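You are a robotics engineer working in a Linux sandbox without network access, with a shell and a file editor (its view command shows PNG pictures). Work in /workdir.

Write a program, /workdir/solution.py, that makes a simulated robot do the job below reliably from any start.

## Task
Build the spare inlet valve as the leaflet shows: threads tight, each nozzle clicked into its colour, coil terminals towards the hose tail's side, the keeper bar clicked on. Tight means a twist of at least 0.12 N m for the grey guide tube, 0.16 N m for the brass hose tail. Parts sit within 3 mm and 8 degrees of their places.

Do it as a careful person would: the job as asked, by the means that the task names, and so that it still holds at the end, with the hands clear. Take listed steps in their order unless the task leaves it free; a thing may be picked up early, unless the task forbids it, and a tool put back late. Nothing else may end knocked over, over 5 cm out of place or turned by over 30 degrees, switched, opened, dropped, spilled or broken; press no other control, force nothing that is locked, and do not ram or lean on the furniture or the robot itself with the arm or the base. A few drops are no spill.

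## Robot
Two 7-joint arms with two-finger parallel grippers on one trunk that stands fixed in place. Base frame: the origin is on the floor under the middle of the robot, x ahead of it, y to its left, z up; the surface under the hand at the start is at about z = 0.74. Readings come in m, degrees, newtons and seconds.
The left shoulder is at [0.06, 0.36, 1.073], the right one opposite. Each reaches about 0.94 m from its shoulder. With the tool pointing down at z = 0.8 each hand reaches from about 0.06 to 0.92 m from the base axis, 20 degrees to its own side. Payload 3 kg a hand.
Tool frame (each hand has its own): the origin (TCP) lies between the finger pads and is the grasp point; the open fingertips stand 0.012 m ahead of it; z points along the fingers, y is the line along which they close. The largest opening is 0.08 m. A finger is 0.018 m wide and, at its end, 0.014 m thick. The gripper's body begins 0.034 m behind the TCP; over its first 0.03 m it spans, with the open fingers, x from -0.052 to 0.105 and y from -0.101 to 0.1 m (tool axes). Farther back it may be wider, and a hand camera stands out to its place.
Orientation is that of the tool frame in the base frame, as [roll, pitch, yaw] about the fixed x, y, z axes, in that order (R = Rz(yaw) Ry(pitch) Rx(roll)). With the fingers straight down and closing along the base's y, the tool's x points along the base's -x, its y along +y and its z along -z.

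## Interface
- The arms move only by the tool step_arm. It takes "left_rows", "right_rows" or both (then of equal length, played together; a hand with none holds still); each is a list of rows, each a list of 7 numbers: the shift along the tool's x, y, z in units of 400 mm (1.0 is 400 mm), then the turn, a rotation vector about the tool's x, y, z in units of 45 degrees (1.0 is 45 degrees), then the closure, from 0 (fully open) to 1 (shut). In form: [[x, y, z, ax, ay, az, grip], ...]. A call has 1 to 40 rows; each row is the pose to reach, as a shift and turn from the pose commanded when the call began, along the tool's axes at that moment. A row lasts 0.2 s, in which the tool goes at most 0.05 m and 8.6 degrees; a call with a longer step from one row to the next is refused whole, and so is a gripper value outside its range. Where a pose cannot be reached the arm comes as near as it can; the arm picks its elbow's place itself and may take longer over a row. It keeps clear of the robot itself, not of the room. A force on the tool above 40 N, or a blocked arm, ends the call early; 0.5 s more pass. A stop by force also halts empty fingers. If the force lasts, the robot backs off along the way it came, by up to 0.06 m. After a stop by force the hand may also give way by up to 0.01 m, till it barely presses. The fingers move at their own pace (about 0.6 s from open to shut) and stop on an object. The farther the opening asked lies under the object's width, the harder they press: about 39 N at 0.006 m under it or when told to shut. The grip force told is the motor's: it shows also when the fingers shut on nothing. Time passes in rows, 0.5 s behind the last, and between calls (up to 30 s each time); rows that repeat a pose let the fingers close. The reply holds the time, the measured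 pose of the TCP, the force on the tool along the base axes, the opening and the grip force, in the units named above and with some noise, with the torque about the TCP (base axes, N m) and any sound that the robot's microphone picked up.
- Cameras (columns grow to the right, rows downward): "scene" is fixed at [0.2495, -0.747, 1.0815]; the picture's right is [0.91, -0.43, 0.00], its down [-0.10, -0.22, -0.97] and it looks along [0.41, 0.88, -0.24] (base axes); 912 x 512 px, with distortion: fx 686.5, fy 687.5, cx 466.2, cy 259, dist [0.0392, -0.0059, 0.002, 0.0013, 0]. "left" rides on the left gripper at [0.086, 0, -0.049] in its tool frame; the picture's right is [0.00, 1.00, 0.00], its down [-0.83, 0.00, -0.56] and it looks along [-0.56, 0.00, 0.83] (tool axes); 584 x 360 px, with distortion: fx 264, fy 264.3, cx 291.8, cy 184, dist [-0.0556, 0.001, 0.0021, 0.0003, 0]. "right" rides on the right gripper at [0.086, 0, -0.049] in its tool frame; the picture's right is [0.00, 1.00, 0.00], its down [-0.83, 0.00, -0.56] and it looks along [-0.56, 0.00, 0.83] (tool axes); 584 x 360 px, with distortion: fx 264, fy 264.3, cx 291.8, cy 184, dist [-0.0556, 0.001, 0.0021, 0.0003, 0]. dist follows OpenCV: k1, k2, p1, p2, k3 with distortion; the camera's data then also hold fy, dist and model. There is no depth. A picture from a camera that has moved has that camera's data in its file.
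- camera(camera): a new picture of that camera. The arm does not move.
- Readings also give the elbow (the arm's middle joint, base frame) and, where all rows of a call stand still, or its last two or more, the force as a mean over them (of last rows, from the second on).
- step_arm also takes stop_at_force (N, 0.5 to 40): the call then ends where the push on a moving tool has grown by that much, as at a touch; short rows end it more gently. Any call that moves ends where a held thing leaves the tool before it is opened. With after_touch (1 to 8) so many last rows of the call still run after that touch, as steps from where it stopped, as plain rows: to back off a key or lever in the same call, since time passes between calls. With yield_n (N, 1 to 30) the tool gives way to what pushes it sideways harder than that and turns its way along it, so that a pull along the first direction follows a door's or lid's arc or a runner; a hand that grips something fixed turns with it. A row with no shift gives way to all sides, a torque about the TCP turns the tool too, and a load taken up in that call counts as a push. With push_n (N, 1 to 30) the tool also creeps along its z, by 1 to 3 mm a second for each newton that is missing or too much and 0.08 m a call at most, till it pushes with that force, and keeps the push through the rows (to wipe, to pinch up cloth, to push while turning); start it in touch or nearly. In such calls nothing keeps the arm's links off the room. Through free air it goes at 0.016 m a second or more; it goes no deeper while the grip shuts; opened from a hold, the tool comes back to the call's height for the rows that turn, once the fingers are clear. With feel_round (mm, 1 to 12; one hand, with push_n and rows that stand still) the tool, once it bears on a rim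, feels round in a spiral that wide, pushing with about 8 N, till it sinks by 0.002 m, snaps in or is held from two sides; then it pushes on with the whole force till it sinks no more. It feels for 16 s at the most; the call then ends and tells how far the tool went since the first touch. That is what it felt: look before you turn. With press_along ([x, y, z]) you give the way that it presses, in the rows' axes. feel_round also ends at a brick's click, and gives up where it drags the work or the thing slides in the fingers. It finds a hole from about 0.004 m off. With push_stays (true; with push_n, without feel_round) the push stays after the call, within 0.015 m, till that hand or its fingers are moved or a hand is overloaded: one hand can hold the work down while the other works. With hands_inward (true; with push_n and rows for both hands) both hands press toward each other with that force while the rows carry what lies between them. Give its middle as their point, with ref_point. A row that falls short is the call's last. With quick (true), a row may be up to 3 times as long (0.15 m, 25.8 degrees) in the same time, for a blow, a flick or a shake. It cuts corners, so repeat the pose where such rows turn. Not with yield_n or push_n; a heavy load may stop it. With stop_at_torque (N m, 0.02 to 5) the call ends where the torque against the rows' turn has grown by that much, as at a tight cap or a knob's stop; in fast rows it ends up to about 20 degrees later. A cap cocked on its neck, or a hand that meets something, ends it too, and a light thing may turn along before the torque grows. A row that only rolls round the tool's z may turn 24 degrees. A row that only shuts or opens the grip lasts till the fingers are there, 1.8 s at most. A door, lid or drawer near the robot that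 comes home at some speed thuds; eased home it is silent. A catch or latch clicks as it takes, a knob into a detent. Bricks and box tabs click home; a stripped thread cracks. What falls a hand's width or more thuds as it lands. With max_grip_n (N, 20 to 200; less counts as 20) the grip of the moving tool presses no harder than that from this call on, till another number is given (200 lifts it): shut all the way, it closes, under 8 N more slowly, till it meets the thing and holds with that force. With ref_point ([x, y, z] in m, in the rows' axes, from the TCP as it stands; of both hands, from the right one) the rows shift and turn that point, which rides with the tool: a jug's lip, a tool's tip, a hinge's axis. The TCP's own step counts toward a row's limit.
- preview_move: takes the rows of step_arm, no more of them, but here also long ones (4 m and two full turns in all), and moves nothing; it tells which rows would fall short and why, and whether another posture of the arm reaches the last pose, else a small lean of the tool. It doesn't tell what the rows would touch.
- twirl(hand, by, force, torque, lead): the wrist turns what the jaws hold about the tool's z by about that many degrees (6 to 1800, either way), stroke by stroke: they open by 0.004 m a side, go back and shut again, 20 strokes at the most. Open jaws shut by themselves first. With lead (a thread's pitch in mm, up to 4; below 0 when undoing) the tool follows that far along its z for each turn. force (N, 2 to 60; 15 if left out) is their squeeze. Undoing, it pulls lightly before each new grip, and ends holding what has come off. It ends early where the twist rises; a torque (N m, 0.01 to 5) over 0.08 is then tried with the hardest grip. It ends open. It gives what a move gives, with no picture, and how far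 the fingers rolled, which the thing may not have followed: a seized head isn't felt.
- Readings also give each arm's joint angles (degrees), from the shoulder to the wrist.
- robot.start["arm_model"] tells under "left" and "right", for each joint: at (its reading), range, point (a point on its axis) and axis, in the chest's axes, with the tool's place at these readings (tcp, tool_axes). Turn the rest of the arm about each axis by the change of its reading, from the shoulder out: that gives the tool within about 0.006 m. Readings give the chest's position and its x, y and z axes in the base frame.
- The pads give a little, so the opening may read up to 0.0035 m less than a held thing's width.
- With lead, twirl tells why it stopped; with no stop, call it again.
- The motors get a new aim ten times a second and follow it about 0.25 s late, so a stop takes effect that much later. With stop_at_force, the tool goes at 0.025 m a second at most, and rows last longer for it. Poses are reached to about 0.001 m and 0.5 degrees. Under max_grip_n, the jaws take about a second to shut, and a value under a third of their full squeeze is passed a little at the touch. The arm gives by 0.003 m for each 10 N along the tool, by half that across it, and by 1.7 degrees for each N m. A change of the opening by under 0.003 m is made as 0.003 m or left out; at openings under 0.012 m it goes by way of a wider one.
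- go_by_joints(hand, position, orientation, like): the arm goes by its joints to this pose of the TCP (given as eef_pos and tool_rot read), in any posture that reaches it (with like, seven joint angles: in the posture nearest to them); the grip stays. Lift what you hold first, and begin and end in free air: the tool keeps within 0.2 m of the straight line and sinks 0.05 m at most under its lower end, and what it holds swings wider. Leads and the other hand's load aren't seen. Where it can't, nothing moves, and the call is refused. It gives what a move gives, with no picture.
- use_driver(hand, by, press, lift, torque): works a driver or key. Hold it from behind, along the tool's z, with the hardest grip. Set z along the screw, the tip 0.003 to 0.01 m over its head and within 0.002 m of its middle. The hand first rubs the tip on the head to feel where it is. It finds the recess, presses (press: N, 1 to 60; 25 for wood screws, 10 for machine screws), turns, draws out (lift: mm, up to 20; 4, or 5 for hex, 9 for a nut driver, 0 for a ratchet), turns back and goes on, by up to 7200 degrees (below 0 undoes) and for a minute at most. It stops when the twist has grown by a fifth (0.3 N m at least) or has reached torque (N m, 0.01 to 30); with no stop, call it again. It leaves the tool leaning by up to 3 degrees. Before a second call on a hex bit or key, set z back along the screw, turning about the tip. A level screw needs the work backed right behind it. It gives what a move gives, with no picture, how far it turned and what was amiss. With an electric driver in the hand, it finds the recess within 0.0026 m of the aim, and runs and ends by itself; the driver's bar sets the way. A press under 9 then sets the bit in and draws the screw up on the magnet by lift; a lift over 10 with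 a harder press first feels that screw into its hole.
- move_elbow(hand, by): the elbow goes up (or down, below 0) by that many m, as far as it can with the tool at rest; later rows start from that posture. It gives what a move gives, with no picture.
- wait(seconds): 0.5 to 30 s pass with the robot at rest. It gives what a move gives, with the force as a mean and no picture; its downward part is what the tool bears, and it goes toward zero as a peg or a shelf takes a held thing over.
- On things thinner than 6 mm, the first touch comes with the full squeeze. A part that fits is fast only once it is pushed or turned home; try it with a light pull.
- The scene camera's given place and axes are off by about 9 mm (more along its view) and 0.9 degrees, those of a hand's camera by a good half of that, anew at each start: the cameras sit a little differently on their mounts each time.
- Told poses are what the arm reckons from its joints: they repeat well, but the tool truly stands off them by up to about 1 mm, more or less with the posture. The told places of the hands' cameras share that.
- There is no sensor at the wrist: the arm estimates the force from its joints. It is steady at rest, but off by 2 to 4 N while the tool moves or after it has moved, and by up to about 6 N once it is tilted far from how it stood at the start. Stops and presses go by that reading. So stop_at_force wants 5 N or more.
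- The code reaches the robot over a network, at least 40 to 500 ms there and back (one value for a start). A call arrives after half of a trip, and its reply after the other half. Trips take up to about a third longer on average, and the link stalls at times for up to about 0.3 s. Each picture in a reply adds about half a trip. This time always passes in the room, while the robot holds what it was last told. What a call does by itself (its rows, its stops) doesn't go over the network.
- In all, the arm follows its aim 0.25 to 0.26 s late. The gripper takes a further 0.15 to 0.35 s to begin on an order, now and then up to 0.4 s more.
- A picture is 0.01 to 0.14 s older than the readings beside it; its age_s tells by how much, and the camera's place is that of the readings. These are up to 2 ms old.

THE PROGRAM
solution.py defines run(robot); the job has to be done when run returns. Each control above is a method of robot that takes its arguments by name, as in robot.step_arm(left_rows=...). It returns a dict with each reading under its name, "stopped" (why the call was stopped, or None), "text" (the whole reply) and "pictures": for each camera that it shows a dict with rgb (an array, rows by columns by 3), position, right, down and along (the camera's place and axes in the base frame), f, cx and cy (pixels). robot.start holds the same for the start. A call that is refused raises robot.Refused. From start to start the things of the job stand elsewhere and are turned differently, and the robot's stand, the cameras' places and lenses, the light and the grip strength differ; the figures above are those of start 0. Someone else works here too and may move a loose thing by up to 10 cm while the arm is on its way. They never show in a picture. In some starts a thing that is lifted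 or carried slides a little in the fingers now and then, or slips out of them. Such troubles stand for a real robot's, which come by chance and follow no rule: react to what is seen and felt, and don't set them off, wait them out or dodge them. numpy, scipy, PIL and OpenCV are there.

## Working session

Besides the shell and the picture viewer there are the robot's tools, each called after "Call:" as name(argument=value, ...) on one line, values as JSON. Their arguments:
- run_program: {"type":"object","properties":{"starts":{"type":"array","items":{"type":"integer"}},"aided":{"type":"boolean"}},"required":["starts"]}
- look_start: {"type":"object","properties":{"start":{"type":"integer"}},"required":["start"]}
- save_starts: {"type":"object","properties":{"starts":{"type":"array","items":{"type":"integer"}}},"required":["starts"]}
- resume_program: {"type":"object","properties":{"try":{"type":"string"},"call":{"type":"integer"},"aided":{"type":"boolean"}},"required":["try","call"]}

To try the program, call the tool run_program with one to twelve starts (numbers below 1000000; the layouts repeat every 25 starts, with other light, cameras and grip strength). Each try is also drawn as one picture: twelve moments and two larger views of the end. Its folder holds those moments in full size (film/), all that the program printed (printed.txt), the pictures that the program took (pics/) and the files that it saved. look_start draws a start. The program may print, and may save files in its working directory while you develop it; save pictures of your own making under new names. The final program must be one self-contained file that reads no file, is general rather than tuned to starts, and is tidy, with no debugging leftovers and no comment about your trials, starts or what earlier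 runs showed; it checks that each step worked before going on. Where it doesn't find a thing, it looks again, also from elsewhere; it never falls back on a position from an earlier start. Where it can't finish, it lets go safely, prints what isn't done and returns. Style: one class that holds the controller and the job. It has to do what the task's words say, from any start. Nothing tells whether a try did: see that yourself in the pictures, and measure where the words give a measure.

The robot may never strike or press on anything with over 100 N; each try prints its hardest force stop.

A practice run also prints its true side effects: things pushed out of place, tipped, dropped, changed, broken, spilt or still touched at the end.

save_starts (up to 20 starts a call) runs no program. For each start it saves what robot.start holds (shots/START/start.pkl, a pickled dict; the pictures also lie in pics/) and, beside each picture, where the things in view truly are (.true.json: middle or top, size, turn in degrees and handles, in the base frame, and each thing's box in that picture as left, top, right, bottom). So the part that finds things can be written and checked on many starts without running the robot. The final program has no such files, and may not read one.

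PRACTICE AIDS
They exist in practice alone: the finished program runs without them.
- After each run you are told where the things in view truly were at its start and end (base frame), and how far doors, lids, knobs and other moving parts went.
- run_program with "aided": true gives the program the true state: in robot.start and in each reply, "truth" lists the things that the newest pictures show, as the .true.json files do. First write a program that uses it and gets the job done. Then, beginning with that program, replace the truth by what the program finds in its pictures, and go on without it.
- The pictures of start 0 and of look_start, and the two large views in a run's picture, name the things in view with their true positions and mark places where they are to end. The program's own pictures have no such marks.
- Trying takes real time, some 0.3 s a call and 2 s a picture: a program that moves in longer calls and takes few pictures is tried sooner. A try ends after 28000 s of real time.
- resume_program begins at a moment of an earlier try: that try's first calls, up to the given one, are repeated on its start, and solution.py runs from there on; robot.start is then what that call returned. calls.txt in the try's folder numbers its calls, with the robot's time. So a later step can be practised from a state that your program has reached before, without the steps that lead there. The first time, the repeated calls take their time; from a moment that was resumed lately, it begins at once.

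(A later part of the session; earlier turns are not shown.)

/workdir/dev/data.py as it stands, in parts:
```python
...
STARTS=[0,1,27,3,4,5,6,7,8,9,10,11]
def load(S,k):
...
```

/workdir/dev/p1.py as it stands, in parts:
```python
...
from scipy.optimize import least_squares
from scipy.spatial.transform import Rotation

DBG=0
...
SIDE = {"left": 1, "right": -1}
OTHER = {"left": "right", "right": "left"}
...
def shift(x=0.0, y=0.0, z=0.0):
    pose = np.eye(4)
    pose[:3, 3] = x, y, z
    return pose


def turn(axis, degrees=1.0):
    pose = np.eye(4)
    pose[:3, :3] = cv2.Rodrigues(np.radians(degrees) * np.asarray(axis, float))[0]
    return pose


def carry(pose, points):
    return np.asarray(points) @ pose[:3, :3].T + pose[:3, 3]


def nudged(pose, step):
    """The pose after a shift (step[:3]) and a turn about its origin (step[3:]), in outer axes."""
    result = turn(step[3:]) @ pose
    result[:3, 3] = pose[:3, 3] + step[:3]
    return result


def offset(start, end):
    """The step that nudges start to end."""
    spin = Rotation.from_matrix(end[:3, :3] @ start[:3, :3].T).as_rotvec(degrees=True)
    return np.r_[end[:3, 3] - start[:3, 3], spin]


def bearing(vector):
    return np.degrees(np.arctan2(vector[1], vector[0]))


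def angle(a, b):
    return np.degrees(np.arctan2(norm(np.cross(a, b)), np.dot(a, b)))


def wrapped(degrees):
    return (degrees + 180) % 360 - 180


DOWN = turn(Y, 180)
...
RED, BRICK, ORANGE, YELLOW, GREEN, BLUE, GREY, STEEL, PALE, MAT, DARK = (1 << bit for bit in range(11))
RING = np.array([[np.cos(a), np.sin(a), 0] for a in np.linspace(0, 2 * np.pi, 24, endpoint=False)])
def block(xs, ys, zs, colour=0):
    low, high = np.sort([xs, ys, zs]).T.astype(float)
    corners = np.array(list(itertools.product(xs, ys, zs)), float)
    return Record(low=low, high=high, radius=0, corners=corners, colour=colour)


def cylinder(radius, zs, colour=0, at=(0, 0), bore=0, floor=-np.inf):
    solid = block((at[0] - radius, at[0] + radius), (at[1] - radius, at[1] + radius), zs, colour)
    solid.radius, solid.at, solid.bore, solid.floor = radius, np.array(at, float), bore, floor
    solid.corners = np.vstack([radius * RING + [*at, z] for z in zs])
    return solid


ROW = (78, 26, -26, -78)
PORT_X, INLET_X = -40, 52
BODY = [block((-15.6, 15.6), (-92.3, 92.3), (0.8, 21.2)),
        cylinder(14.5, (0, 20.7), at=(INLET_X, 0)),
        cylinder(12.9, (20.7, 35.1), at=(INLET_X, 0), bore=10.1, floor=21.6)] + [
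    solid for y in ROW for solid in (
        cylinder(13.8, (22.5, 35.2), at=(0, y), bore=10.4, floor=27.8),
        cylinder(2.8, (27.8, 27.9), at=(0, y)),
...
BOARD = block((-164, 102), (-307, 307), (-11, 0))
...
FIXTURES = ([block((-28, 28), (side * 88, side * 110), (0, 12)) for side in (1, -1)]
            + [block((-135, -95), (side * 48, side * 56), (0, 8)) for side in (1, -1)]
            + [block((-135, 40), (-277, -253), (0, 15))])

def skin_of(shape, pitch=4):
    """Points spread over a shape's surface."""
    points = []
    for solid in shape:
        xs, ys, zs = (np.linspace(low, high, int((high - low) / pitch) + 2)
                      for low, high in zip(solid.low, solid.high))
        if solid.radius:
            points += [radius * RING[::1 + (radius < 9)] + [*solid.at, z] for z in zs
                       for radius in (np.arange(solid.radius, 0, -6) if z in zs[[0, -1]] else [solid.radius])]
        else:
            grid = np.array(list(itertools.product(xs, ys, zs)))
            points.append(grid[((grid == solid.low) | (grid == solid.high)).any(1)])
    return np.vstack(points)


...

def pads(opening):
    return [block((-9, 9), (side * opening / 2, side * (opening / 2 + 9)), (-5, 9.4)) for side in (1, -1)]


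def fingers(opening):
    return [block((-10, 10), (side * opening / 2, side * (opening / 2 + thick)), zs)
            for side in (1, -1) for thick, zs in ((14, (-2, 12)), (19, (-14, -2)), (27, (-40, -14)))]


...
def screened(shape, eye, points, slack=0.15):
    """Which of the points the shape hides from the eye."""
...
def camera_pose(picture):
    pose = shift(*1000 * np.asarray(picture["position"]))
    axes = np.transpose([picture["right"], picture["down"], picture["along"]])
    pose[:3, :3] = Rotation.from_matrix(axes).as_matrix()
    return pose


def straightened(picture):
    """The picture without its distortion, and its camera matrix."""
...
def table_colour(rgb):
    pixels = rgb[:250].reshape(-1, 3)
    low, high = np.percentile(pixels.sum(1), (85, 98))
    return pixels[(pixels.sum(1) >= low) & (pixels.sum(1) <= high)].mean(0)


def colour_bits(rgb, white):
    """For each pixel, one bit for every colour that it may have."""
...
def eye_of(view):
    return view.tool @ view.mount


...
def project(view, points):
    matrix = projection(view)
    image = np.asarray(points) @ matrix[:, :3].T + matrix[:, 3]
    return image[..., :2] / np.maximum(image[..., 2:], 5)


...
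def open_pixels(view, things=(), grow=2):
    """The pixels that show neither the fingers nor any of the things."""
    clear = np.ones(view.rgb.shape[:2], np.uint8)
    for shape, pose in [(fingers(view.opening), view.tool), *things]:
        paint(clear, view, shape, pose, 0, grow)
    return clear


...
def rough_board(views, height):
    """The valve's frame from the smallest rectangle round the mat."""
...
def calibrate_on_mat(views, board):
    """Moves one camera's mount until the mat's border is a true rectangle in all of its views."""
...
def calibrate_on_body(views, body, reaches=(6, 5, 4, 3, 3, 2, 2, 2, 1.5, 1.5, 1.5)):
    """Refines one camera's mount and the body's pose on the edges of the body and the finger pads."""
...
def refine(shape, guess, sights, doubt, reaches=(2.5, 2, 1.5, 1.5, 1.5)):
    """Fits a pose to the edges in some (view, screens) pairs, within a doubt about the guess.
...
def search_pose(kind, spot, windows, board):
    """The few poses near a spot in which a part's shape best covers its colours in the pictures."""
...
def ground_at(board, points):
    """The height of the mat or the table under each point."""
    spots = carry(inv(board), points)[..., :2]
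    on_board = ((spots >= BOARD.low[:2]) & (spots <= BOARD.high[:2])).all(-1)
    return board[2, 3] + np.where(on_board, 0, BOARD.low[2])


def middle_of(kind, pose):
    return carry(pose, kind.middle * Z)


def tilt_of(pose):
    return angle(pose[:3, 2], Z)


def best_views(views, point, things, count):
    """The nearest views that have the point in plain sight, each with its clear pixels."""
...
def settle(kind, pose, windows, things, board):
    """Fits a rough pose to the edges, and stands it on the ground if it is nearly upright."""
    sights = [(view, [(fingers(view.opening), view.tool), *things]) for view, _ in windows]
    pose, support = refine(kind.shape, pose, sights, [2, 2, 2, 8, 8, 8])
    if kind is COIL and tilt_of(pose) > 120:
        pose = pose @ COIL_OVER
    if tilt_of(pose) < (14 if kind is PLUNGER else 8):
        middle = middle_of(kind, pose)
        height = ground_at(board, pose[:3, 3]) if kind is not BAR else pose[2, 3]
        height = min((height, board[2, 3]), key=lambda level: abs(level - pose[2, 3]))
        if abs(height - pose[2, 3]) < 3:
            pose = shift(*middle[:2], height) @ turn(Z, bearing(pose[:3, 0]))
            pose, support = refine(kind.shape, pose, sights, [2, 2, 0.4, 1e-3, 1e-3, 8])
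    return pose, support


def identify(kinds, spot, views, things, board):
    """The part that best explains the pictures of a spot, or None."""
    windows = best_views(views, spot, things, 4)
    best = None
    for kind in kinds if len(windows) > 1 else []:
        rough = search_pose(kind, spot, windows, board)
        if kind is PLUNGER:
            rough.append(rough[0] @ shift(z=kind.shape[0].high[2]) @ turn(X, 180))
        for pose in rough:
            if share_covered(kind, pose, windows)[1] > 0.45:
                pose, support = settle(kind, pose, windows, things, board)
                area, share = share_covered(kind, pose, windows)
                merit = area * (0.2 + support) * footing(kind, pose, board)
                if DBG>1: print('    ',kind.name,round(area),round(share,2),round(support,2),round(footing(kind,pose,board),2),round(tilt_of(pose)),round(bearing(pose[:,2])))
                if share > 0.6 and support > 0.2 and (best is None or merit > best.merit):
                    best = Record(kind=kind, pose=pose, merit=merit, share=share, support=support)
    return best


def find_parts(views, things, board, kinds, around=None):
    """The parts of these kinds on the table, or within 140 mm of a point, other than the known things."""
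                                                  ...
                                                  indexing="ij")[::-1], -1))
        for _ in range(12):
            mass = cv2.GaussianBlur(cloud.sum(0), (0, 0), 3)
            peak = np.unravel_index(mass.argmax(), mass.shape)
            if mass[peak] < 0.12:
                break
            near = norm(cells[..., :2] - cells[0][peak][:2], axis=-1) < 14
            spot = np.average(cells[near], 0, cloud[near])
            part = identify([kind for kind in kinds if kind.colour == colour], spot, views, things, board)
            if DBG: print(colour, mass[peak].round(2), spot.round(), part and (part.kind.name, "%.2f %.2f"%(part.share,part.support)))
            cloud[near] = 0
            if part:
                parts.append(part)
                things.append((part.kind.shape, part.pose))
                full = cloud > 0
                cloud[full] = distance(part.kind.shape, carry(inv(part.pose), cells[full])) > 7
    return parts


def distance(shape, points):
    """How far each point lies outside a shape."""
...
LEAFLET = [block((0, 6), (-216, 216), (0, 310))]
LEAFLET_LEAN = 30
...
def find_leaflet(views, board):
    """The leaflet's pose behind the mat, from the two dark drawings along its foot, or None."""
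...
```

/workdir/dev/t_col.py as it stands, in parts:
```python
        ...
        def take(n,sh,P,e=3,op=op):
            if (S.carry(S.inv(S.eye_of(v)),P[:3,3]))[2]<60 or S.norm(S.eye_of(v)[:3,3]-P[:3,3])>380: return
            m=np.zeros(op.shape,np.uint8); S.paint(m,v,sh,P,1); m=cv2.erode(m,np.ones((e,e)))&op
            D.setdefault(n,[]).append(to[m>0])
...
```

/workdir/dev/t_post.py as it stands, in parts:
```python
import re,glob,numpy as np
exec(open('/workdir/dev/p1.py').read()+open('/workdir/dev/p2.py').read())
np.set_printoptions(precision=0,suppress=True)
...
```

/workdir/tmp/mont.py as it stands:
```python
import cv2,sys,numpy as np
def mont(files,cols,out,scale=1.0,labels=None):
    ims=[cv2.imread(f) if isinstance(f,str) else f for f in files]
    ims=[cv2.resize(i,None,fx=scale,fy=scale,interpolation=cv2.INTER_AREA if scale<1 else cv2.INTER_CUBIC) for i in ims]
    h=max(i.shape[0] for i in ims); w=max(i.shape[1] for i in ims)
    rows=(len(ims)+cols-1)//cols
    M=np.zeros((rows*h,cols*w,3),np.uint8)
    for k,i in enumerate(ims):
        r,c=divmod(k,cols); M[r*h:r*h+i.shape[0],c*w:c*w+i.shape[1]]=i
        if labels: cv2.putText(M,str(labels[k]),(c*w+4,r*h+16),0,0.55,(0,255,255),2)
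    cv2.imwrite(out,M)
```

```bash
cd /workdir/dev && python - <<'E'
s=open('p1.py').read()
old=s[s.index('def skin_of'):s.index('def pads(')]
new='''def skin_of(shape, pitch=3):
    """Points spread over a shape's surface."""
    points = []
    for solid in shape:
        xs, ys, zs = (np.linspace(low, high, int((high - low) / pitch) + 2)
                      for low, high in zip(solid.low, solid.high))
        if solid.radius:
            points += [radius * RING[::1 + (radius < 7)] + [*solid.at, z] for z in zs
                       for radius in (np.arange(solid.radius, 0, -5) if z in zs[[0, -1]] else [solid.radius])]
        else:
            grid = np.stack(np.meshgrid(xs, ys, zs), -1).reshape(-1, 3)
            points.append(grid[((grid == solid.low) | (grid == solid.high)).any(1)])
    return np.vstack(points)


def kind_of(name, colour, middle, shape, top, foot=(), spare=(), turns=range(0, 360, 15)):
    """A kind of part.

    It is sought by a colour whose middle lies at a height on its axis. Each grip is a height on the axis and a
    width: the top one serves to fit the part, those at the foot to hand it over and the spare ones to move it.
    The turns about its axis leave it as it was.
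    """
    skin = skin_of(shape)
    return Record(name=name, colour=colour, middle=middle, shape=shape, top=top, foot=list(foot), spare=list(spare),
                  turns=turns, skin=skin, size=norm(skin - middle * Z, axis=1).max(), length=skin[:, 2].max())


STRAINER = kind_of("strainer", ORANGE, 13,
                   [cylinder(9.8, (0, 8.5)), cylinder(9.8, (8.5, 12), ORANGE), cylinder(4, (12, 28), ORANGE)],
                   top=(26, 8), foot=[(3, 19.6), (0, 19.6)], spare=[(7, 19.6), (24, 8)])
TAIL = kind_of("hose tail", YELLOW, 13,
               [cylinder(16.5, (0, 16), YELLOW), cylinder(7.6, (16, 40), YELLOW, bore=5.4)],
               top=(33, 15.6), foot=[(7, 33), (3, 33)], spare=[(30, 15.6)])
PLUNGER = kind_of("plunger", BRICK, 2, [cylinder(9.8, (0, 4.5), BRICK), cylinder(4, (4.5, 27), STEEL)],
                  top=(23, 8), foot=[(0, 19.6), (-2.5, 19.6)], spare=[(18, 8), (25, 8)])
TUBE = kind_of("guide tube", GREY, 15, [cylinder(17.4, (0, 15), GREY), cylinder(6, (15, 56), GREY)],
               top=(46, 12), foot=[(8, 35), (2, 35)], spare=[(28, 12), (42, 12)])
NOZZLES = [kind_of(name + " nozzle", colour, 12, [cylinder(3.6, (0, 8.5), colour), cylinder(7, (8.5, 19.5), colour)],
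                   top=(20, 14), foot=[(-3, 7.2), (-5, 7.2)], spare=[(14, 14), (20, 14)])
           for name, colour in (("red", RED), ("yellow", YELLOW), ("green", GREEN), ("blue", BLUE))]
COIL = kind_of("coil", BLUE, 14.5,
               [cylinder(16.4, (0, 29), BLUE, bore=6.8), block((14, 21.8), (-8.7, 8.7), (7.5, 20.5), BLUE),
                block((21.8, 30), (4.3, 5.5), (11, 17), YELLOW), block((21.8, 30), (-5.5, -4.3), (11, 17), YELLOW),
                block((-11.8, -11.7), (-11.5, 11.5), (7.6, 19.8), PALE)],
               top=(27, 32.8), foot=[(2, 32.8), (-4, 32.8)], spare=[(14.5, 32.8), (33, 32.8)], turns=[0])
BAR = kind_of("keeper bar", GREY, 4,
              [block((-11, 11), (-92, 92), (0, 8.5), GREY)] + [cylinder(7.4, (8.5, 8.6), GREY, at=(0, y)) for y in ROW],
              top=(7, 22), turns=[0, 180])
KINDS = [BAR, COIL, TUBE, TAIL, STRAINER, PLUNGER, *NOZZLES]


'''
s=s.replace(old,new)
s=s.replace('''def identify(kinds, spot, views, things, board):
    """The part that best explains the pictures of a spot, or None."""
    windows = best_views(views, spot, things, 4)
    best = None
    for kind in kinds if len(windows) > 1 else []:
        rough = search_pose(kind, spot, windows, board)
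''','''def identify(kinds, spot, windows, things, board, guesses=()):
    """The part that best explains the pictures of a spot, or None."""
    best = None
    for kind in kinds if len(windows) > 1 else []:
        rough = search_pose(kind, spot, windows, board) + list(guesses)
''')
s=s.replace('''            part = identify([kind for kind in kinds if kind.colour == colour], spot, views, things, board)
''','''            part = identify([kind for kind in kinds if kind.colour == colour], spot,
                            best_views(views, spot, things, 4), things, board)
''')
s=s.replace("pose, support = refine(kind.shape, pose, sights, [2, 2, 2, 8, 8, 8])","pose, support = refine(kind.shape, pose, sights, [2, 2, 2, 8, 8, 8], (3, 2.5, 2, 1.5, 1.5, 1.5))")
open('p1.py','w').write(s)
E
cat > p2.py <<'E'


# ---------------------------------------------------------------- reach and room

SHOULDER = np.array([60, 360, 1073])
HAND = [block((-27, 27), (-103, 103), (-50, -33)), block((-33, 33), (-103, 103), (-105, -50)),
        block((-54, -25), (-25, 25), (-95, -48)), block((25, 66), (-15, 15), (-100, -52)),
        block((66, 107), (-22, 22), (-85, -39)), block((-48, 48), (-48, 48), (-260, -105))]
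PAD = 2.2
SPINS = np.array([turn(Z, degrees) for degrees in range(0, 360, 15)])
PITCHES = np.arange(-180, 180, 7.5)


def unit(vectors):
    return vectors / (norm(vectors, axis=-1, keepdims=True) + 1e-12)


def across(vectors, axes):
    """The unit vectors at right angles to the axes that come nearest to the vectors."""
    return unit(vectors - (vectors * axes).sum(-1, keepdims=True) * axes)


def posture(hand, tools):
    """For each tool pose, roughly: the span from shoulder to wrist, the wrist's bend and its roll from mid-range."""
    tools = np.asarray(tools)
    forearm = flange = tools[..., :3, 3] - 207 * tools[..., :3, 2] - SHOULDER * [1, SIDE[hand], 1]
    for _ in range(3):
        wrist = flange - 88 * across(forearm, tools[..., :3, 2])
        span = norm(wrist, axis=-1, keepdims=True)
        cosine = np.minimum((span ** 2 + 393 ** 2 - 327 ** 2) / (2 * 393 * span), 1)
        forearm = cosine * unit(wrist) + np.sqrt(1 - cosine ** 2) * across(-Z, unit(wrist))
    x, y, z = np.moveaxis((forearm[..., None] * tools[..., :3, :3]).sum(-2), -1, 0)
    roll = wrapped(45 - SIDE[hand] * np.degrees(np.arctan2(y, -x)))
    return span[..., 0], np.degrees(np.arccos(np.clip(z, -1, 1))), roll


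def strain(hand, tools):
    """For each tool pose, a cost that grows near the arm's limits and is infinite beyond them."""
    span, bend, roll = posture(hand, tools)
    excess = np.maximum([(span - 690) / 10, (32 - bend) / 10, (abs(roll) - 90) / 35], 0)
    return np.where((span < 708) & (bend > 14) & (abs(roll) < 150), (excess ** 2).sum(0), np.inf)


def gap_to(points, shape, tool):
    """The least gap, up to 10 mm, between the points and a shape that rides on the tool."""
    local = (points - tool[:3, 3]) @ tool[:3, :3]
    local = local[local[:, 2] < 22]
    least = 10
    for solid in shape:
        near = local[(abs(local[:, 0] - (solid.low[0] + solid.high[0]) / 2) < (solid.high[0] - solid.low[0]) / 2 + 10)
                     & (local[:, 2] < solid.high[2] + 10)]
        least = distance([solid], near).min(initial=least)
    return least


def crowding(tool, opening, points, board):
    """A cost that grows as the gripper comes near the points or the ground, and is infinite where it touches."""
    shape = fingers(opening) + HAND
    corners = carry(tool, np.vstack([solid.corners for solid in shape]))
    if (corners[:, 2] - ground_at(board, corners)).min() < 1.4:
        return np.inf
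    gap = gap_to(points, shape, tool)
    return max(6 - gap, 0) ** 2 / 4 if gap > 1 else np.inf


def grasps(spots, pitches, first=np.eye(4), depths=(0,)):
    """Tool poses in a part's frame that close square to its axis.

    At pitch 0 the tool comes from the part's top; at 90 from its side, with the camera towards the foot.
    """
    return [Record(pose=first @ spin @ lean, width=width, pitch=pitch, cost=rank + depth / 4)
            for rank, (height, width) in enumerate(spots) for pitch in pitches for depth in depths
            for lean in [shift(z=height) @ turn(Y, -pitch) @ DOWN @ shift(z=-PAD - depth)] for spin in SPINS]


def end_grasps(kind, first):
    """Tool poses in a part's frame that close along its axis."""
    return [Record(pose=first @ spin @ shift(z=kind.length / 2) @ turn(X, side * 90) @ shift(aside, 0, -PAD - depth),
                   width=kind.length, pitch=90, cost=2 + abs(aside) / 4 + depth / 4)
            for spin in SPINS for side in (1, -1) for aside in (0, -3, 3, -6, 6) for depth in (0, 2.2, 4.2)]


def fits_part(kind, grasp):
    """Whether the gripper touches nothing of the part but its grip."""
    return gap_to(kind.skin, fingers(grasp.width + 4) + HAND, grasp.pose) > 1.1


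def lowest(shape, pose):
    return min(carry(pose, solid.corners)[:, 2].min() for solid in shape)


def meeting_attitude(giver, giving, taking):
    """How to turn a part so that the two grasps on it face each other, each leaning in from its own side."""
    apart = unit(giving[:3, 2] - taking[:3, 2])
    down = across(giving[:3, 2] + taking[:3, 2] + (giving[:3, 0] + taking[:3, 0]) / 4, apart)
    attitude = np.eye(4)
    inward = -SIDE[giver] * Y
    attitude[:3, :3] = np.transpose([inward, -Z, np.cross(inward, -Z)]) @ [apart, down, np.cross(apart, down)]
    return attitude


def glide(hand, start, end, pace):
    """Poses from start to end, at most a pace apart, that roll the way round which the last joint allows."""
    swing = unit(np.cross(start[:3, 2], end[:3, 2])) * angle(start[:3, 2], end[:3, 2])
    rest = bearing((inv(turn(swing) @ start) @ end)[:3, 0])
    ways = []
    for roll in sorted((rest, rest - 360, rest + 360), key=abs):
        count = int(max(norm(end[:3, 3] - start[:3, 3]) / pace, np.hypot(norm(swing), roll) / 8)) + 1
        ways.append([nudged(start @ turn(Z, share * roll), share * np.r_[end[:3, 3] - start[:3, 3], swing])
                     for share in np.arange(1, count + 1) / count])
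        if abs(np.diff(posture(hand, [start] + ways[-1])[2])).max() < 120:
            return ways[-1]
    return ways[0]
E
cat > p3.py <<'E'


# ---------------------------------------------------------------- the job

def seats_of(kinds, x, ys, entry, rest, home):
    """Places in the valve, with the heights of a part's foot: clear above it, first resting, and home."""
    return [Record(kind=kind, x=x, y=y, entry=entry, rest=rest, home=home, done=False) for kind, y in zip(kinds, ys)]


TRANSIT = 100
SURVEY = [(520, 220, 990, 0), (720, 260, 970, 0), (660, 400, 970, -90), (660, 130, 950, -90)]


class ValveBuilder:
    """Controls both arms and their cameras, and builds the valve."""

    def __init__(self, robot):
        self.robot, self.reading = robot, robot.start
        self.aim = {hand: self.tool(hand) for hand in SIDE}
        self.opening = {hand: self.width(hand) for hand in SIDE}
        self.held = dict.fromkeys(SIDE)
        self.cameras = {}
        for hand in SIDE:
            told = inv(self.tool(hand)) @ camera_pose(robot.start["pictures"][hand])
            self.cameras[hand] = Record(told=told, mount=told.copy(), white=None)
        self.body = self.leaflet = None
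        self.parts, self.steps = [], []

    # ------------------------------------------------------------ arms

    def tool(self, hand):
        pose = shift(*1000 * np.asarray(self.reading[hand + "_eef_pos"]))
        pose[:3, :3] = Rotation.from_euler("xyz", self.reading[hand + "_tool_rot"], degrees=True).as_matrix()
        return pose

    def width(self, hand):
        return 1000 * self.reading[hand + "_gripper_width"]

    def play(self, paths, **options):
        """Runs each hand through its list of poses. Returns why that stopped early, or None."""
        count = max(map(len, paths.values()))
        for first in range(0, count, 40):
            rows = {}
            for hand, path in paths.items():
                poses = (path + path[-1:] * count)[first:min(first + 40, count)]
                steps = [offset(np.eye(4), inv(self.aim[hand]) @ pose) for pose in poses]
                closure = float(np.clip(1 - self.opening[hand] / 80, 0, 1))
                rows[hand + "_rows"] = [[*step[:3] / 400, *step[3:] / 45, closure] for step in steps]
                self.aim[hand] = poses[-1]
            self.reading = self.robot.step_arm(**rows, **options)
            for hand in paths:
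                miss = offset(self.aim[hand], self.tool(hand))
                anew = self.reading["stopped"] or options.get("push_n") or norm(miss) > 2.5
                self.aim[hand] = nudged(self.aim[hand], miss * (1 if anew else 0.3))
            if self.reading["stopped"]:
                return self.reading["stopped"]
        return None

    def path(self, hand, stations, pace):
        poses = [self.aim[hand]]
        for station in stations:
            if norm(offset(poses[-1], station)) > 1 or station is stations[-1]:
                poses += glide(hand, poses[-1], station, pace) + [station]
        return poses[1:]

    def move(self, hand, *stations, pace=30):
        """Goes through the stations in free air."""
        stopped = self.play({hand: self.path(hand, stations, pace)})
        if stopped or norm(offset(self.tool(hand), stations[-1])) > 8:
            raise RuntimeError(f"the {hand} hand did not get where it was sent ({stopped})")

    def feel(self, hand, goal, force=6, pace=2):
        """Goes straight to the goal, or till it touches something. Returns how far short it stopped."""
        self.play({hand: glide(hand, self.aim[hand], goal, pace)}, stop_at_force=force)
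        return norm(goal[:3, 3] - self.tool(hand)[:3, 3])

    def grip(self, hand, opening):
        self.opening[hand] = opening
        self.play({hand: [self.aim[hand]]})

    def travel(self, hand, goal):
        """Goes to a pose by way of a level above all parts, and in front of the leaflet."""
        shapes = [(fingers(80) + HAND, np.eye(4))]
        if self.held[hand]:
            shapes.append((self.held[hand].part.kind.shape, inv(self.held[hand].grasp)))
        ends = self.aim[hand], goal
        hang = max(end[2, 3] - lowest(shape, end @ pose) for end in ends for shape, pose in shapes)
        up = [shift(z=max(self.body[2, 3] + TRANSIT + hang - end[2, 3], 0)) @ end for end in ends]
        limit = carry(self.leaflet, LEAFLET[0].corners)[:, 0].min() - 15
        back = [shift(x=min(limit - end[0, 3], 0)) @ end for end in up]
        self.move(hand, up[0], *back, up[1], goal, pace=40)

    def park(self, hand):
        goal = shift(420, SIDE[hand] * 430, 980) @ DOWN
        if norm(offset(self.aim[hand], goal)) > 10:
            self.travel(hand, goal)

    # ------------------------------------------------------------ seeing

    def look(self, hand):
        self.reading = self.robot.camera(camera=hand)
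        picture, camera, tool = self.reading["pictures"][hand], self.cameras[hand], self.tool(hand)
        tool[:3, :3] = camera_pose(picture)[:3, :3] @ camera.told[:3, :3].T
        rgb, lens = straightened(picture)
        if camera.white is None:
            camera.white = table_colour(rgb)
        return Record(hand=hand, tool=tool, mount=camera.mount, lens=lens, rgb=rgb, opening=self.width(hand),
                      smooth=cv2.GaussianBlur(rgb, (0, 0), 0.5), bits=colour_bits(rgb, camera.white), white=camera.white)

    def things(self, but=None):
        """The shape and pose of everything known on the table."""
        fixed = [(BODY, self.body), (LEAFLET, self.leaflet)] + [([solid], self.body) for solid in FIXTURES]
        return fixed + [(part.kind.shape, part.pose) for part in self.parts if part is not but]

    def obstacles(self, point, but):
        """Points on everything that a gripper near the point could touch."""
        points = np.vstack([carry(self.body, FIXED_SKIN), carry(self.leaflet, LEAFLET_SKIN)]
                           + [carry(part.pose, part.kind.skin) for part in self.parts if part is not but])
        reach = norm(points[:, :2] - point[:2], axis=1)
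        return points[(reach < 70) | ((reach < 200) & (points[:, 2] > point[2] - 25))]

    def sweep(self, stations):
        """Pictures from both hands at each station, the right hand mirroring the left."""
        views = []
        self.opening = dict.fromkeys(SIDE, 80)
        for x, y, z, yaw in stations:
            goals = {hand: shift(x, side * y, z) @ turn(Z, side * yaw) @ DOWN for hand, side in SIDE.items()}
            if self.play({hand: self.path(hand, [goal], 45) + [goal] for hand, goal in goals.items()}):
                raise RuntimeError("the arms were stopped while looking round")
            views += [self.look(hand) for hand in SIDE]
        return views

    def survey(self):
        """Finds the valve, calibrates both cameras on it and finds the parts."""
        views = self.sweep(SURVEY)
        board = rough_board(views, 751)
        if board is None:
            raise RuntimeError("the work board was not found")
        boards = {hand: calibrate_on_mat([view for view in views if view.hand == hand], board) for hand in SIDE}
        self.body = boards["left"]
        self.leaflet = find_leaflet(views, self.body)
        if self.leaflet is None:
            self.leaflet = self.body @ shift(125, 0, -11) @ turn(Y, LEAFLET_LEAN)
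        for hand in ("right", "left"):
            self.park(OTHER[hand])
            own = [view for view in views if view.hand == hand][-1:]
            for x, y, yaw in ((-25, 0, -80), (-45, -20, 0), (-25, -20, 60)):
                tool = boards[hand] @ shift(x, SIDE[hand] * y, 129) @ turn(Z, SIDE[hand] * yaw) @ DOWN
                while np.isinf(strain(hand, tool)):
                    tool = shift(-8, SIDE[hand] * 6) @ tool
                self.travel(hand, tool)
                own.append(self.look(hand))
            boards[hand], support = calibrate_on_body(own, boards[hand])
            if DBG: print("body", hand, boards[hand][:3, 3], support)
            views += own[1:]
        self.body = nudged(boards["left"], offset(boards["left"], boards["right"]) / 2)
        self.steps = [seats_of([STRAINER], INLET_X, [0], 43, 22, 22), seats_of([TAIL], INLET_X, [0], 57, 29, 24),
                      seats_of([PLUNGER] * 4, 0, ROW, 43, 28.5, 28.5), seats_of([TUBE] * 4, 0, ROW, 63, 29, 25),
                      seats_of(port_nozzles(views, self.body), PORT_X, ROW, 42, 28, 25.5),
                      seats_of([COIL] * 4, 0, ROW, 88, 40, 40), seats_of([BAR], 0, [0], 88, 74, 70)]
        self.take_stock(views)

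    def take_stock(self, views):
        self.parts = [part for part in self.parts if part.seat]
        self.parts += find_parts(views, self.things(), self.body, KINDS)

    def viewpoint(self, hand, part, hover):
        """A pose from which the camera sees the part from another side than it does from the hover pose."""
        middle = middle_of(part.kind, part.pose)
        heading = bearing(middle - SHOULDER * [1, SIDE[hand], 1])
        points, things, best = self.obstacles(middle, part), self.things(part), (np.inf, None)
        for lean, spin in itertools.product((0, 15, 30), SPINS):
            tool = shift(*middle) @ turn(turn(Z, heading)[:3, 1], -lean) @ spin @ DOWN @ shift(0, 0, -100)
            eye = carry(tool @ self.cameras[hand].mount, [0, 0, 0])
            apart = angle(eye - middle, carry(hover @ self.cameras[hand].mount, [0, 0, 0]) - middle)
            cost = strain(hand, tool) + lean / 10 + (max(45 - apart, 0) / 10) ** 2
            cost += abs(posture(hand, tool)[2] - posture(hand, hover)[2]) / 60
            if cost < best[0]:
                cost += crowding(shift(z=-20) @ tool, 80, points, self.body) + 8 * hidden_share(part, things, eye)
                best = min(best, (cost, tool), key=lambda option: option[0])
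        return best[1]

    def inspect(self, hand, part, hover):
        """Measures a loose part's pose from close by, and ends at the hover pose."""
        views = []
        for tool in (self.viewpoint(hand, part, hover), hover):
            self.travel(hand, tool)
            views.append(self.look(hand))
        things = self.things(part)
        windows = [(view, open_pixels(view, in_the_way(part, things, eye_of(view)[:3, 3]), 1)) for view in views]
        found = identify([part.kind], middle_of(part.kind, part.pose), windows, things, self.body, [part.pose])
        if found is None:
            raise RuntimeError(f"the {part.kind.name} is not where it was")
        part.pose = found.pose

    # ------------------------------------------------------------ planning

    def picks(self, part, purpose):
        """The ways to take a part by its "top", by its "foot" or "anyhow", cheapest first."""
        kind = part.kind
        first = turn(Z, bearing(part.pose[2, :3])) if tilt_of(part.pose) > 5 else np.eye(4)
        if purpose == "top":
            options = grasps([kind.top], PITCHES[abs(PITCHES) <= 30], first)
        else:
            spots = kind.foot + (kind.spare if purpose == "anyhow" else [])
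            options = grasps(spots, PITCHES[abs(PITCHES) > 50], first, (0, 2.2, 4.2))
            options += end_grasps(kind, first) if purpose == "anyhow" else []
        tools = part.pose @ np.array([grasp.pose for grasp in options])
        leans = np.degrees(np.arccos(np.clip(-tools[:, 2, 2], -1, 1)))
        costs = np.array([grasp.cost + (purpose == "top") * abs(grasp.pitch) / 8 for grasp in options])
        costs += np.where(leans < 38, leans / 12, np.inf) + 6 * abs(tools[:, 2, 1])
        middle = middle_of(kind, part.pose)
        points, ways = self.obstacles(middle, part), []
        for hand in SIDE:
            turning = abs(posture(hand, tools)[2] - posture(hand, self.aim[hand])[2]) / 100
            totals = costs + strain(hand, tools) + turning + norm(self.aim[hand][:3, 3] - middle) / 250
            for k in np.flatnonzero(np.isfinite(totals)):
                for slack, price in ((10, 0), (5, 2)):
                    cost = totals[k] + price + crowding(tools[k], options[k].width + slack, points, self.body)
                    if np.isfinite(cost) and fits_part(kind, options[k]):
                        ways.append(Record(hand=hand, part=part, grasp=options[k].pose, width=options[k].width,
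                                           slack=slack, cost=cost))
                        if cost == totals[k]:
                            break
        return sorted(ways, key=lambda way: way.cost)

    def setting(self, hold, poses, points):
        """The cost of the best of some poses in which to let go of a held part, and that pose."""
        tools = np.array(poses) @ hold.grasp
        costs = strain(hold.hand, tools) + abs(posture(hold.hand, tools)[2] - 45) / 200
        best = np.inf, None
        for k in np.argsort(costs):
            if costs[k] < best[0]:
                cost = costs[k] + crowding(tools[k], hold.width + 7, points, self.body)
                best = (cost, poses[k]) if cost < best[0] else best
        return best

    def seat_poses(self, seat):
        return [self.body @ shift(seat.x, seat.y, seat.home) @ turn(Z, degrees) for degrees in seat.kind.turns]

    def spare_poses(self, part, upright):
        """Poses on the freest spot of the mat that both hands reach: upright, or lying with the top away."""
        spots = carry(self.body, [(x, y, 0) for x in range(-135, 80, 10) for y in range(-270, 280, 10)])
        points = np.vstack([carry(self.body, FIXED_SKIN)]
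                           + [carry(other.pose, other.kind.skin) for other in self.parts if other is not part])
        free = KDTree(points[points[:, 2] > self.body[2, 3] + 1, :2]).query(spots[:, :2])[0]
        reach = np.hypot(spots[:, 0] - SHOULDER[0], abs(spots[:, 1]) + SHOULDER[1])
        spot = spots[np.argmax(np.minimum(free, 55) - np.maximum(reach - 760, 0) - reach / 100)]
        if upright:
            return list(shift(*spot) @ SPINS)
        lying = turn(Z, -bearing(part.pose[:3, 2])) @ shift(*-middle_of(part.kind, part.pose)) @ part.pose
        lying = shift(z=-lowest(part.kind.shape, lying)) @ lying
        return [shift(*spot) @ turn(Z, yaw) @ lying for yaw in range(-60, 61, 15)]

    def best_route(self, holds, poses):
        """The cheapest of the holds on a part together with one of the poses to set it in, or None."""
        best, points = None, None
        for hold in holds:
            if best is None or hold.cost < best.cost:
                points = self.obstacles(poses[0][:3, 3], hold.part) if points is None else points
                cost, pose = self.setting(hold, poses, points)
                if hold.cost + cost < (best.cost if best else np.inf):
                    best = Record(cost=hold.cost + cost, pick=hold, take=None, pose=pose, seat=None)
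        return best

    def takes(self, pick):
        """The ways in which the other hand can take a part over by its top, cheapest first."""
        kind, hand, ways = pick.part.kind, OTHER[pick.hand], []
        giver = carry(pick.grasp, np.vstack([skin_of(fingers(pick.width + 4)), HAND_SKIN]))
        first = turn(Z, bearing(pick.grasp[:3, 1]) + 90)
        for grasp in grasps([kind.top], PITCHES[abs(PITCHES) <= 30], first):
            meeting = meeting_attitude(pick.hand, pick.grasp, grasp.pose)
            low = min(lowest(fingers(80) + HAND, meeting @ tool) for tool in (pick.grasp, grasp.pose))
            meeting = shift(self.body[0, 3] - 110, 0, self.body[2, 3] + TRANSIT - low) @ meeting
            cost = (pick.cost + strain(pick.hand, meeting @ pick.grasp) + strain(hand, meeting @ grasp.pose)
                    + abs(grasp.pitch) / 8 + angle(grasp.pose[:3, 1], -pick.grasp[:3, 1]) / 30)
            if np.isfinite(cost) and fits_part(kind, grasp):
                body_gap = gap_to(giver, HAND, grasp.pose)
                if body_gap > 6 and gap_to(giver, fingers(grasp.width + 10), grasp.pose) > 1.9:
                    ways.append(Record(hand=hand, part=pick.part, grasp=grasp.pose, width=grasp.width, slack=10,
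                                       cost=cost, meeting=meeting))
        return sorted(ways, key=lambda way: way.cost)

    def route(self, part, seat):
        """How to get a part into its seat, or nearer to that. None if no hand can take it."""
        upright, best = tilt_of(part.pose) < 45, None
        goals = [(seat, self.seat_poses(seat), 0)] if upright or part.kind is not COIL else []
        goals += [] if part.kind in NOZZLES else [(None, self.spare_poses(part, True), 5)]
        picks = self.picks(part, "top" if upright else "foot")
        for pick, holds in [(None, picks)] if upright else [(pick, None) for pick in picks[:12]]:
            if pick and best and pick.cost > best.cost - 1:
                break
            holds = self.takes(pick) if pick else holds
            for goal, poses, price in goals:
                route = self.best_route(holds, poses)
                if route and (best is None or route.cost + price < best.cost):
                    best = Record(cost=route.cost + price, pick=pick or route.pick, take=pick and route.pick,
                                  pose=route.pose, seat=goal)
        if not upright and (best is None or best.cost > 16):
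            aside = self.best_route(self.picks(part, "anyhow"), self.spare_poses(part, False))
            if aside and (best is None or aside.cost + 10 < best.cost):
                best, aside.cost = aside, aside.cost + 10
        return best

    # ------------------------------------------------------------ handling

    def close_on(self, hold):
        self.grip(hold.hand, 0)
        if not -4 < self.width(hold.hand) - hold.width < 2.5:
            raise RuntimeError(f"the {hold.hand} hand missed the {hold.part.kind.name}")
        self.held[hold.hand] = hold

    def let_go(self, hand):
        hold, self.held[hand] = self.held[hand], None
        self.grip(hand, hold.width + 7)

    def reach_for(self, hold, pose):
        """Goes from near by to a grasp on a part in a pose, and closes the fingers."""
        goal = pose @ hold.grasp
        self.opening[hold.hand] = hold.width + hold.slack
        self.move(hold.hand, goal @ shift(z=-28), pace=15)
        if self.feel(hold.hand, goal, force=8, pace=4) > 2.5:
            raise RuntimeError(f"the {hold.hand} hand met something on its way to the {hold.part.kind.name}")
        self.close_on(hold)

    def hand_over(self, pick, take):
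        part, kind = pick.part, pick.part.kind
        self.travel(pick.hand, take.meeting @ pick.grasp)
        part.pose = self.tool(pick.hand) @ inv(pick.grasp)
        hover = part.pose @ take.grasp @ shift(z=-32)
        sides = [part.pose @ turn(Z, spin) @ take.grasp @ shift(z=-60) for spin in (50, -50)]
        side = min(sides, key=lambda tool: strain(take.hand, tool))
        self.opening[take.hand] = take.width + take.slack + 10
        self.travel(take.hand, side @ shift(z=-70))
        views = []
        for tool in (side, hover):
            self.move(take.hand, tool, tool)
            views.append(self.look(take.hand))
        jaws = fingers(self.width(pick.hand)), self.tool(pick.hand)
        sights = [(view, [(fingers(view.opening), view.tool), jaws]) for view in views]
        pose, support = refine(kind.shape, part.pose, sights, [2, 2, 2, 6, 6, 6], (6, 5, 4, 3, 2, 2, 1.5, 1.5))
        if DBG: print("handover", offset(np.eye(4), inv(part.pose @ take.grasp) @ pose @ take.grasp), support)
        part.pose = pose
        self.reach_for(take, pose)
        self.let_go(pick.hand)
        self.move(pick.hand, self.aim[pick.hand] @ shift(z=-90))
        self.park(pick.hand)

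    def set_down(self, hand, pose):
        hold = self.held[hand]
        self.travel(hand, shift(z=10) @ pose @ hold.grasp)
        self.feel(hand, shift(z=-3) @ pose @ hold.grasp)
        self.let_go(hand)
        hold.part.pose = pose

    def insert(self, hand, seat, pose):
        hold = self.held[hand]
        kind, lift = seat.kind, shift(z=seat.entry - seat.home)
        self.travel(hand, lift @ pose @ hold.grasp)
        view = self.look(hand)
        jaws = fingers(view.opening), view.tool
        local = Record(**{**vars(view), "tool": np.eye(4)})
        held, support = refine(kind.shape, inv(hold.grasp), [(local, [(jaws[0], np.eye(4))])],
                               [0.7, 0.2, 2, 0.3, 3, 0.3], (6, 5, 4, 3, 2, 2, 1.5))
        if DBG: print("in hand", offset(inv(hold.grasp), held), support)
        hold.grasp = inv(held)
        screens = [jaws, (kind.shape, view.tool @ held)] + [(p.kind.shape, p.pose) for p in self.parts if p.seat]
        body, support = refine(BODY, self.body, [(view, screens)], [1, 1, 0.2, 1e-3, 1e-3, 0.1], (4, 3, 2, 1.5, 1.5))
        if DBG: print("body", offset(self.body, body), support)
        pose = body @ inv(self.body) @ pose
        self.move(hand, lift @ pose @ hold.grasp)
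        self.feel(hand, shift(z=-2) @ pose @ hold.grasp)
        foot = carry(inv(body) @ self.tool(hand) @ inv(hold.grasp), [0, 0, 0])
        if DBG: print("foot", foot - [seat.x, seat.y, 0], seat.rest)
        if foot[2] > seat.rest + 2.5:
            down = self.tool(hand)[:3, :3].T @ -Z
            self.play({hand: [self.aim[hand]] * 3}, push_n=8, feel_round=4, press_along=list(down))
            self.feel(hand, self.tool(hand) @ shift(*down * 25))
            foot = carry(inv(body) @ self.tool(hand) @ inv(hold.grasp), [0, 0, 0])
            if DBG: print("foot", foot - [seat.x, seat.y, 0], seat.rest)
        if kind in NOZZLES or kind is BAR:
            self.feel(hand, shift(z=-12) @ self.aim[hand], force=28, pace=1)
            foot = carry(inv(body) @ self.tool(hand) @ inv(hold.grasp), [0, 0, 0])
            if DBG: print("foot", foot - [seat.x, seat.y, 0], seat.home)
        self.let_go(hand)
        hold.part.pose, hold.part.seat = pose, seat
        if kind is TAIL or kind is TUBE:
            self.screw(hand, hold.part, seat)
        seat.done = True

    def strokes(self, hand, part):
        """The grasps through which the hand can turn a part clockwise, with the least lean and the longest run."""
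        points, best = self.obstacles(part.pose[:3, 3], part), (np.inf, None)
        for pitch in PITCHES[abs(PITCHES) < 25]:
            options = grasps([part.kind.top], [pitch], turn(Z, 0))[::-1]
            tools = part.pose @ np.array([grasp.pose for grasp in options])
            costs = strain(hand, tools)
            costs += [np.isfinite(cost) and crowding(tool, options[0].width + 9, points, self.body)
                      for cost, tool in zip(costs, tools)]
            for start, count in itertools.product(range(24), range(5, 14)):
                run = np.arange(start, start + count) % 24
                cost = costs[run].mean() + abs(pitch) / 5 + 30 / (count - 1)
                best = (cost, [options[k] for k in run]) if cost < best[0] else best
        return best[1]

    def screw(self, hand, part, seat):
        run = self.strokes(hand, part)
        width, sunk = run[0].width, 0
        if DBG: print("strokes", len(run), run[0].pitch)
        self.opening[hand] = width + 9
        stroke = 15 * (len(run) - 1)
        spins = np.linspace(0, stroke, int(stroke / 8) + 2)
        for _ in range(int(1500 / stroke)):
            top = shift(z=seat.rest - seat.home - sunk) @ part.pose
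            poses = [shift(z=-1.5 * spin / 360) @ top @ turn(Z, -spin) @ run[0].pose for spin in spins]
            self.move(hand, poses[0], pace=10)
            self.grip(hand, 0)
            stopped = self.play({hand: poses[1:]}, stop_at_torque=0.15)
            turned = -bearing((inv(top) @ self.tool(hand) @ inv(run[0].pose))[:3, 0]) % 360
            sunk += 1.5 * turned / 360
            if DBG: print("stroke", turned, sunk, stopped)
            self.grip(hand, width + 9)
            back = [pose for pose, spin in zip(poses, spins) if spin < turned][::-1]
            self.play({hand: back})

    def advance(self, seats):
        """Moves one part into its seat, or nearer to that."""
        options = [(part, seat) for seat in seats for part in self.parts if not part.seat and part.kind is seat.kind]
        best = None
        for part, seat in sorted(options, key=lambda option: tilt_of(option[0].pose) > 45):
            if seat is seats[0] or part.kind in NOZZLES:
                route = self.route(part, seat)
                if route and (best is None or route.cost < best[0].cost):
                    best = route, part, seat
                if best and best[0].cost < 8:
                    break
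        if best is None:
            raise RuntimeError(f"no {seats[0].kind.name} can be taken")
        route, part, seat = best
        hand = route.pick.hand
        self.park(OTHER[hand])
        self.opening[hand] = route.pick.width + 24
        self.inspect(hand, part, part.pose @ route.pick.grasp @ shift(z=-40))
        route = self.route(part, seat)
        if route is None:
            raise RuntimeError(f"the {part.kind.name} cannot be taken")
        if route.pick.hand != hand:
            self.park(hand)
            hand = route.pick.hand
        hover = part.pose @ route.pick.grasp @ shift(z=-40)
        if norm(offset(self.aim[hand], hover)) > 15:
            self.travel(hand, hover)
        self.reach_for(route.pick, part.pose)
        if route.take:
            self.hand_over(route.pick, route.take)
            hand = route.take.hand
        if route.seat:
            self.insert(hand, seat, route.pose)
        else:
            self.set_down(hand, route.pose)

    def build(self):
        if self.body is None:
            self.survey()
        for step in self.steps:
            while seats := [seat for seat in step if not seat.done]:
                self.advance(seats)
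        for hand in SIDE:
            self.park(hand)


def run(robot):
    ValveBuilder(robot).build()
E
python - <<'E'
s=open('/workdir/dev/p1.py').read()
s=s.replace("from scipy.spatial.transform import Rotation","from scipy.spatial import KDTree\nfrom scipy.spatial.transform import Rotation")
s=s.replace("merit=merit, share=share, support=support)","seat=None, merit=merit, share=share, support=support)")
s+='''

def port_nozzles(views, body):
    """The kinds of nozzle in the order of the ports, from the colours of the ports' collars."""
    votes = np.zeros((4, 4))
    for view, (port, y) in itertools.product(views, enumerate(ROW)):
        collar = np.vstack([8.8 * RING + [PORT_X, y, z] for z in (15, 19)])
        collar = collar[~screened(BODY, carry(inv(body) @ eye_of(view), [0, 0, 0]), collar)]
        pixels = np.float32(project(view, carry(body, collar)))
        bits = cv2.remap(view.bits, pixels[None], None, cv2.INTER_NEAREST) if len(pixels) else np.zeros(0, int)
        votes[port] += [np.count_nonzero(bits & kind.colour) for kind in NOZZLES]
    return [NOZZLES[k] for k in max(itertools.permutations(range(4)), key=lambda order: votes[range(4), order].sum())]


def hidden_share(part, things, eye):
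    """The share of a part that the things hide from the eye."""
    points = carry(part.pose, part.kind.skin[::7])
    return np.any([screened(shape, carry(inv(pose), eye), carry(inv(pose), points)) for shape, pose in things], 0).mean()


def in_the_way(part, things, eye):
    """The things that hide some of a part from the eye, or could be mistaken for it."""
    return [(shape, pose) for shape, pose in things if hidden_share(part, [(shape, pose)], eye) > 0
            or shape is BODY or any(solid.colour == part.kind.colour for solid in shape)]
'''
open('/workdir/dev/p1.py','w').write(s)
s=open('/workdir/dev/p2.py').read()
s=s.replace("PAD = 2.2\n","""HAND_SKIN, LEAFLET_SKIN = skin_of(HAND, 9), skin_of(LEAFLET, 9)
BOARD_SKIN = skin_of([BOARD])
FIXED_SKIN = np.vstack([skin_of(BODY + FIXTURES),
                        BOARD_SKIN[((BOARD_SKIN == BOARD.low) | (BOARD_SKIN == BOARD.high))[:, :2].any(1)]])
PAD = 2.2
""")
open('/workdir/dev/p2.py','w').write(s)
E
cat > build.py <<'E'
open('/workdir/dev/sol.py','w').write(''.join(open(f'/workdir/dev/p{k}.py').read() for k in (1,2,3)))
E
cat > t_plan.py <<'E'
import build
from data import *
import sol as S
np.set_printoptions(precision=1,suppress=True,linewidth=200)
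K={q.name:q for q in S.KINDS}
class R: start=pickle.load(open('/workdir/shots/3/start.pkl','rb'))
def desc(r):
    if r is None: return 'NONE'
    def g(h):
        T=h.grasp; return f"{h.hand[0]} pitch {S.angle(T[:3,2],-S.Z):.0f} w{h.width:.0f}+{h.slack}"
    T=r.pick.part.pose@r.pick.grasp
    return f"{r.cost:.1f} {g(r.pick)} lean {S.angle(T[:3,2],-S.Z):.0f}"+(' > '+g(r.take) if r.take else '')+(' seat' if r.seat else ' ASIDE')
if __name__=='__main__':
  for k in [int(a) for a in sys.argv[1:]] or STARTS:
    B,L,P=pickle.load(open(f'/workdir/tmp/lay{k}.pkl','rb'))
    b=S.ValveBuilder(R); b.body,b.leaflet=B,L; b.parts=[S.Record(kind=K[n],pose=T,seat=None) for n,T in P]
    seats_of=S.seats_of; ROW=S.ROW
    b.steps=[seats_of([S.STRAINER], 52, [0], 43, 22, 22), seats_of([S.TAIL], 52, [0], 57, 29, 24),seats_of([S.PLUNGER] * 4, 0, ROW, 43, 28.5, 28.5), seats_of([S.TUBE] * 4, 0, ROW, 63, 29, 25),seats_of(S.NOZZLES, -40, ROW, 42, 28, 25.5),seats_of([S.COIL] * 4, 0, ROW, 88, 40, 40), seats_of([S.BAR], 0, [0], 88, 74, 70)]
    t0=time.time(); print('layout',k,B[:2,3])
    for st in b.steps:
        for seat in st:
            for _ in range(3):
                c=[(b.route(p,seat),p) for p in b.parts if not p.seat and p.kind is seat.kind]
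                if not c: break
                r,p=min(c,key=lambda c:c[0].cost if c[0] else 99)
                ex=''
                if r and r.seat:
                    old=p.pose; p.pose=r.pose
                    if p.kind in (S.TUBE,S.TAIL):
                        run=b.strokes((r.take or r.pick).hand,p); ex=run and f'stroke {15*len(run)-15} pitch {run[0].pitch}'
                    p.pose=old
                if r is None or r.cost>7 or not r.seat or ex and '180 pitch 0' not in ex or len(sys.argv)==2: print('  ',p.kind.name,p.pose[:2,3].round(),'tilt %.0f'%S.tilt_of(p.pose),desc(r),ex)
                if r is None: b.parts.remove(p) if False else None; p.pose=b.seat_poses(seat)[0]; p.seat=seat; break
                p.pose=r.pose; p.seat=r.seat
                if r.seat: break
    print('  time %.0f'%(time.time()-t0))
E
export OMP_NUM_THREADS=1; python t_plan.py 27
```

```text
layout 27 [657.8 -40. ]
   strainer [498.  17.] tilt 0 3.4 r pitch 0 w8+10 lean 0 seat 
   hose tail [526. 239.] tilt 0 1.3 l pitch 0 w16+10 lean 0 seat stroke 180 pitch 0.0
   plunger [ 507. -113.] tilt 0 1.1 r pitch 0 w8+10 lean 0 seat 
   plunger [494. 130.] tilt 0 1.5 l pitch 0 w8+10 lean 0 seat 
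   plunger [683. 257.] tilt 0 1.6 l pitch 0 w8+10 lean 0 seat 
   plunger [777. -83.] tilt 108 5.0 r pitch 105 w20+10 lean 3 > l pitch 7 w8+10 seat 
   guide tube [598. 195.] tilt 0 1.4 l pitch 0 w12+10 lean 0 seat stroke 180 pitch 0.0
   guide tube [658. 195.] tilt 0 1.5 l pitch 0 w12+10 lean 0 seat stroke 180 pitch 0.0
   guide tube [790. 209.] tilt 105 6.7 l pitch 90 w35+10 lean 15 > r pitch 0 w12+10 seat stroke 180 pitch 0.0
   guide tube [785.  63.] tilt 90 18.7 l pitch 82 w35+5 lean 17 > r pitch 30 w12+10 seat stroke 180 pitch 0.0
   red nozzle [ 785. -304.] tilt 88 NONE 
   yellow nozzle [ 625. -371.] tilt 88 NONE 
   green nozzle [ 668. -347.] tilt 94 5.8 r pitch 90 w7+10 lean 16 > l pitch 0 w14+10 seat 
   blue nozzle [ 723. -374.] tilt 172 3.1 r pitch 172 w7+10 lean 0 > l pitch 0 w14+10 seat 
   coil [ 500. -228.] tilt 0 1.9 r pitch 0 w33+10 lean 0 seat 
   coil [ 602. -239.] tilt 0 4.8 r pitch 0 w33+10 lean 0 seat 
   coil [ 680. -183.] tilt 0 5.5 r pitch 0 w33+10 lean 0 seat 
   coil [476. -58.] tilt 91 15.9 r pitch 90 w33+10 lean 1 > l pitch 0 w33+10 ASIDE 
   coil [523. 110.] tilt 0 4.6 l pitch 0 w33+10 lean 0 seat 
   keeper bar [543. -41.] tilt 0 NONE 
  time 31
```

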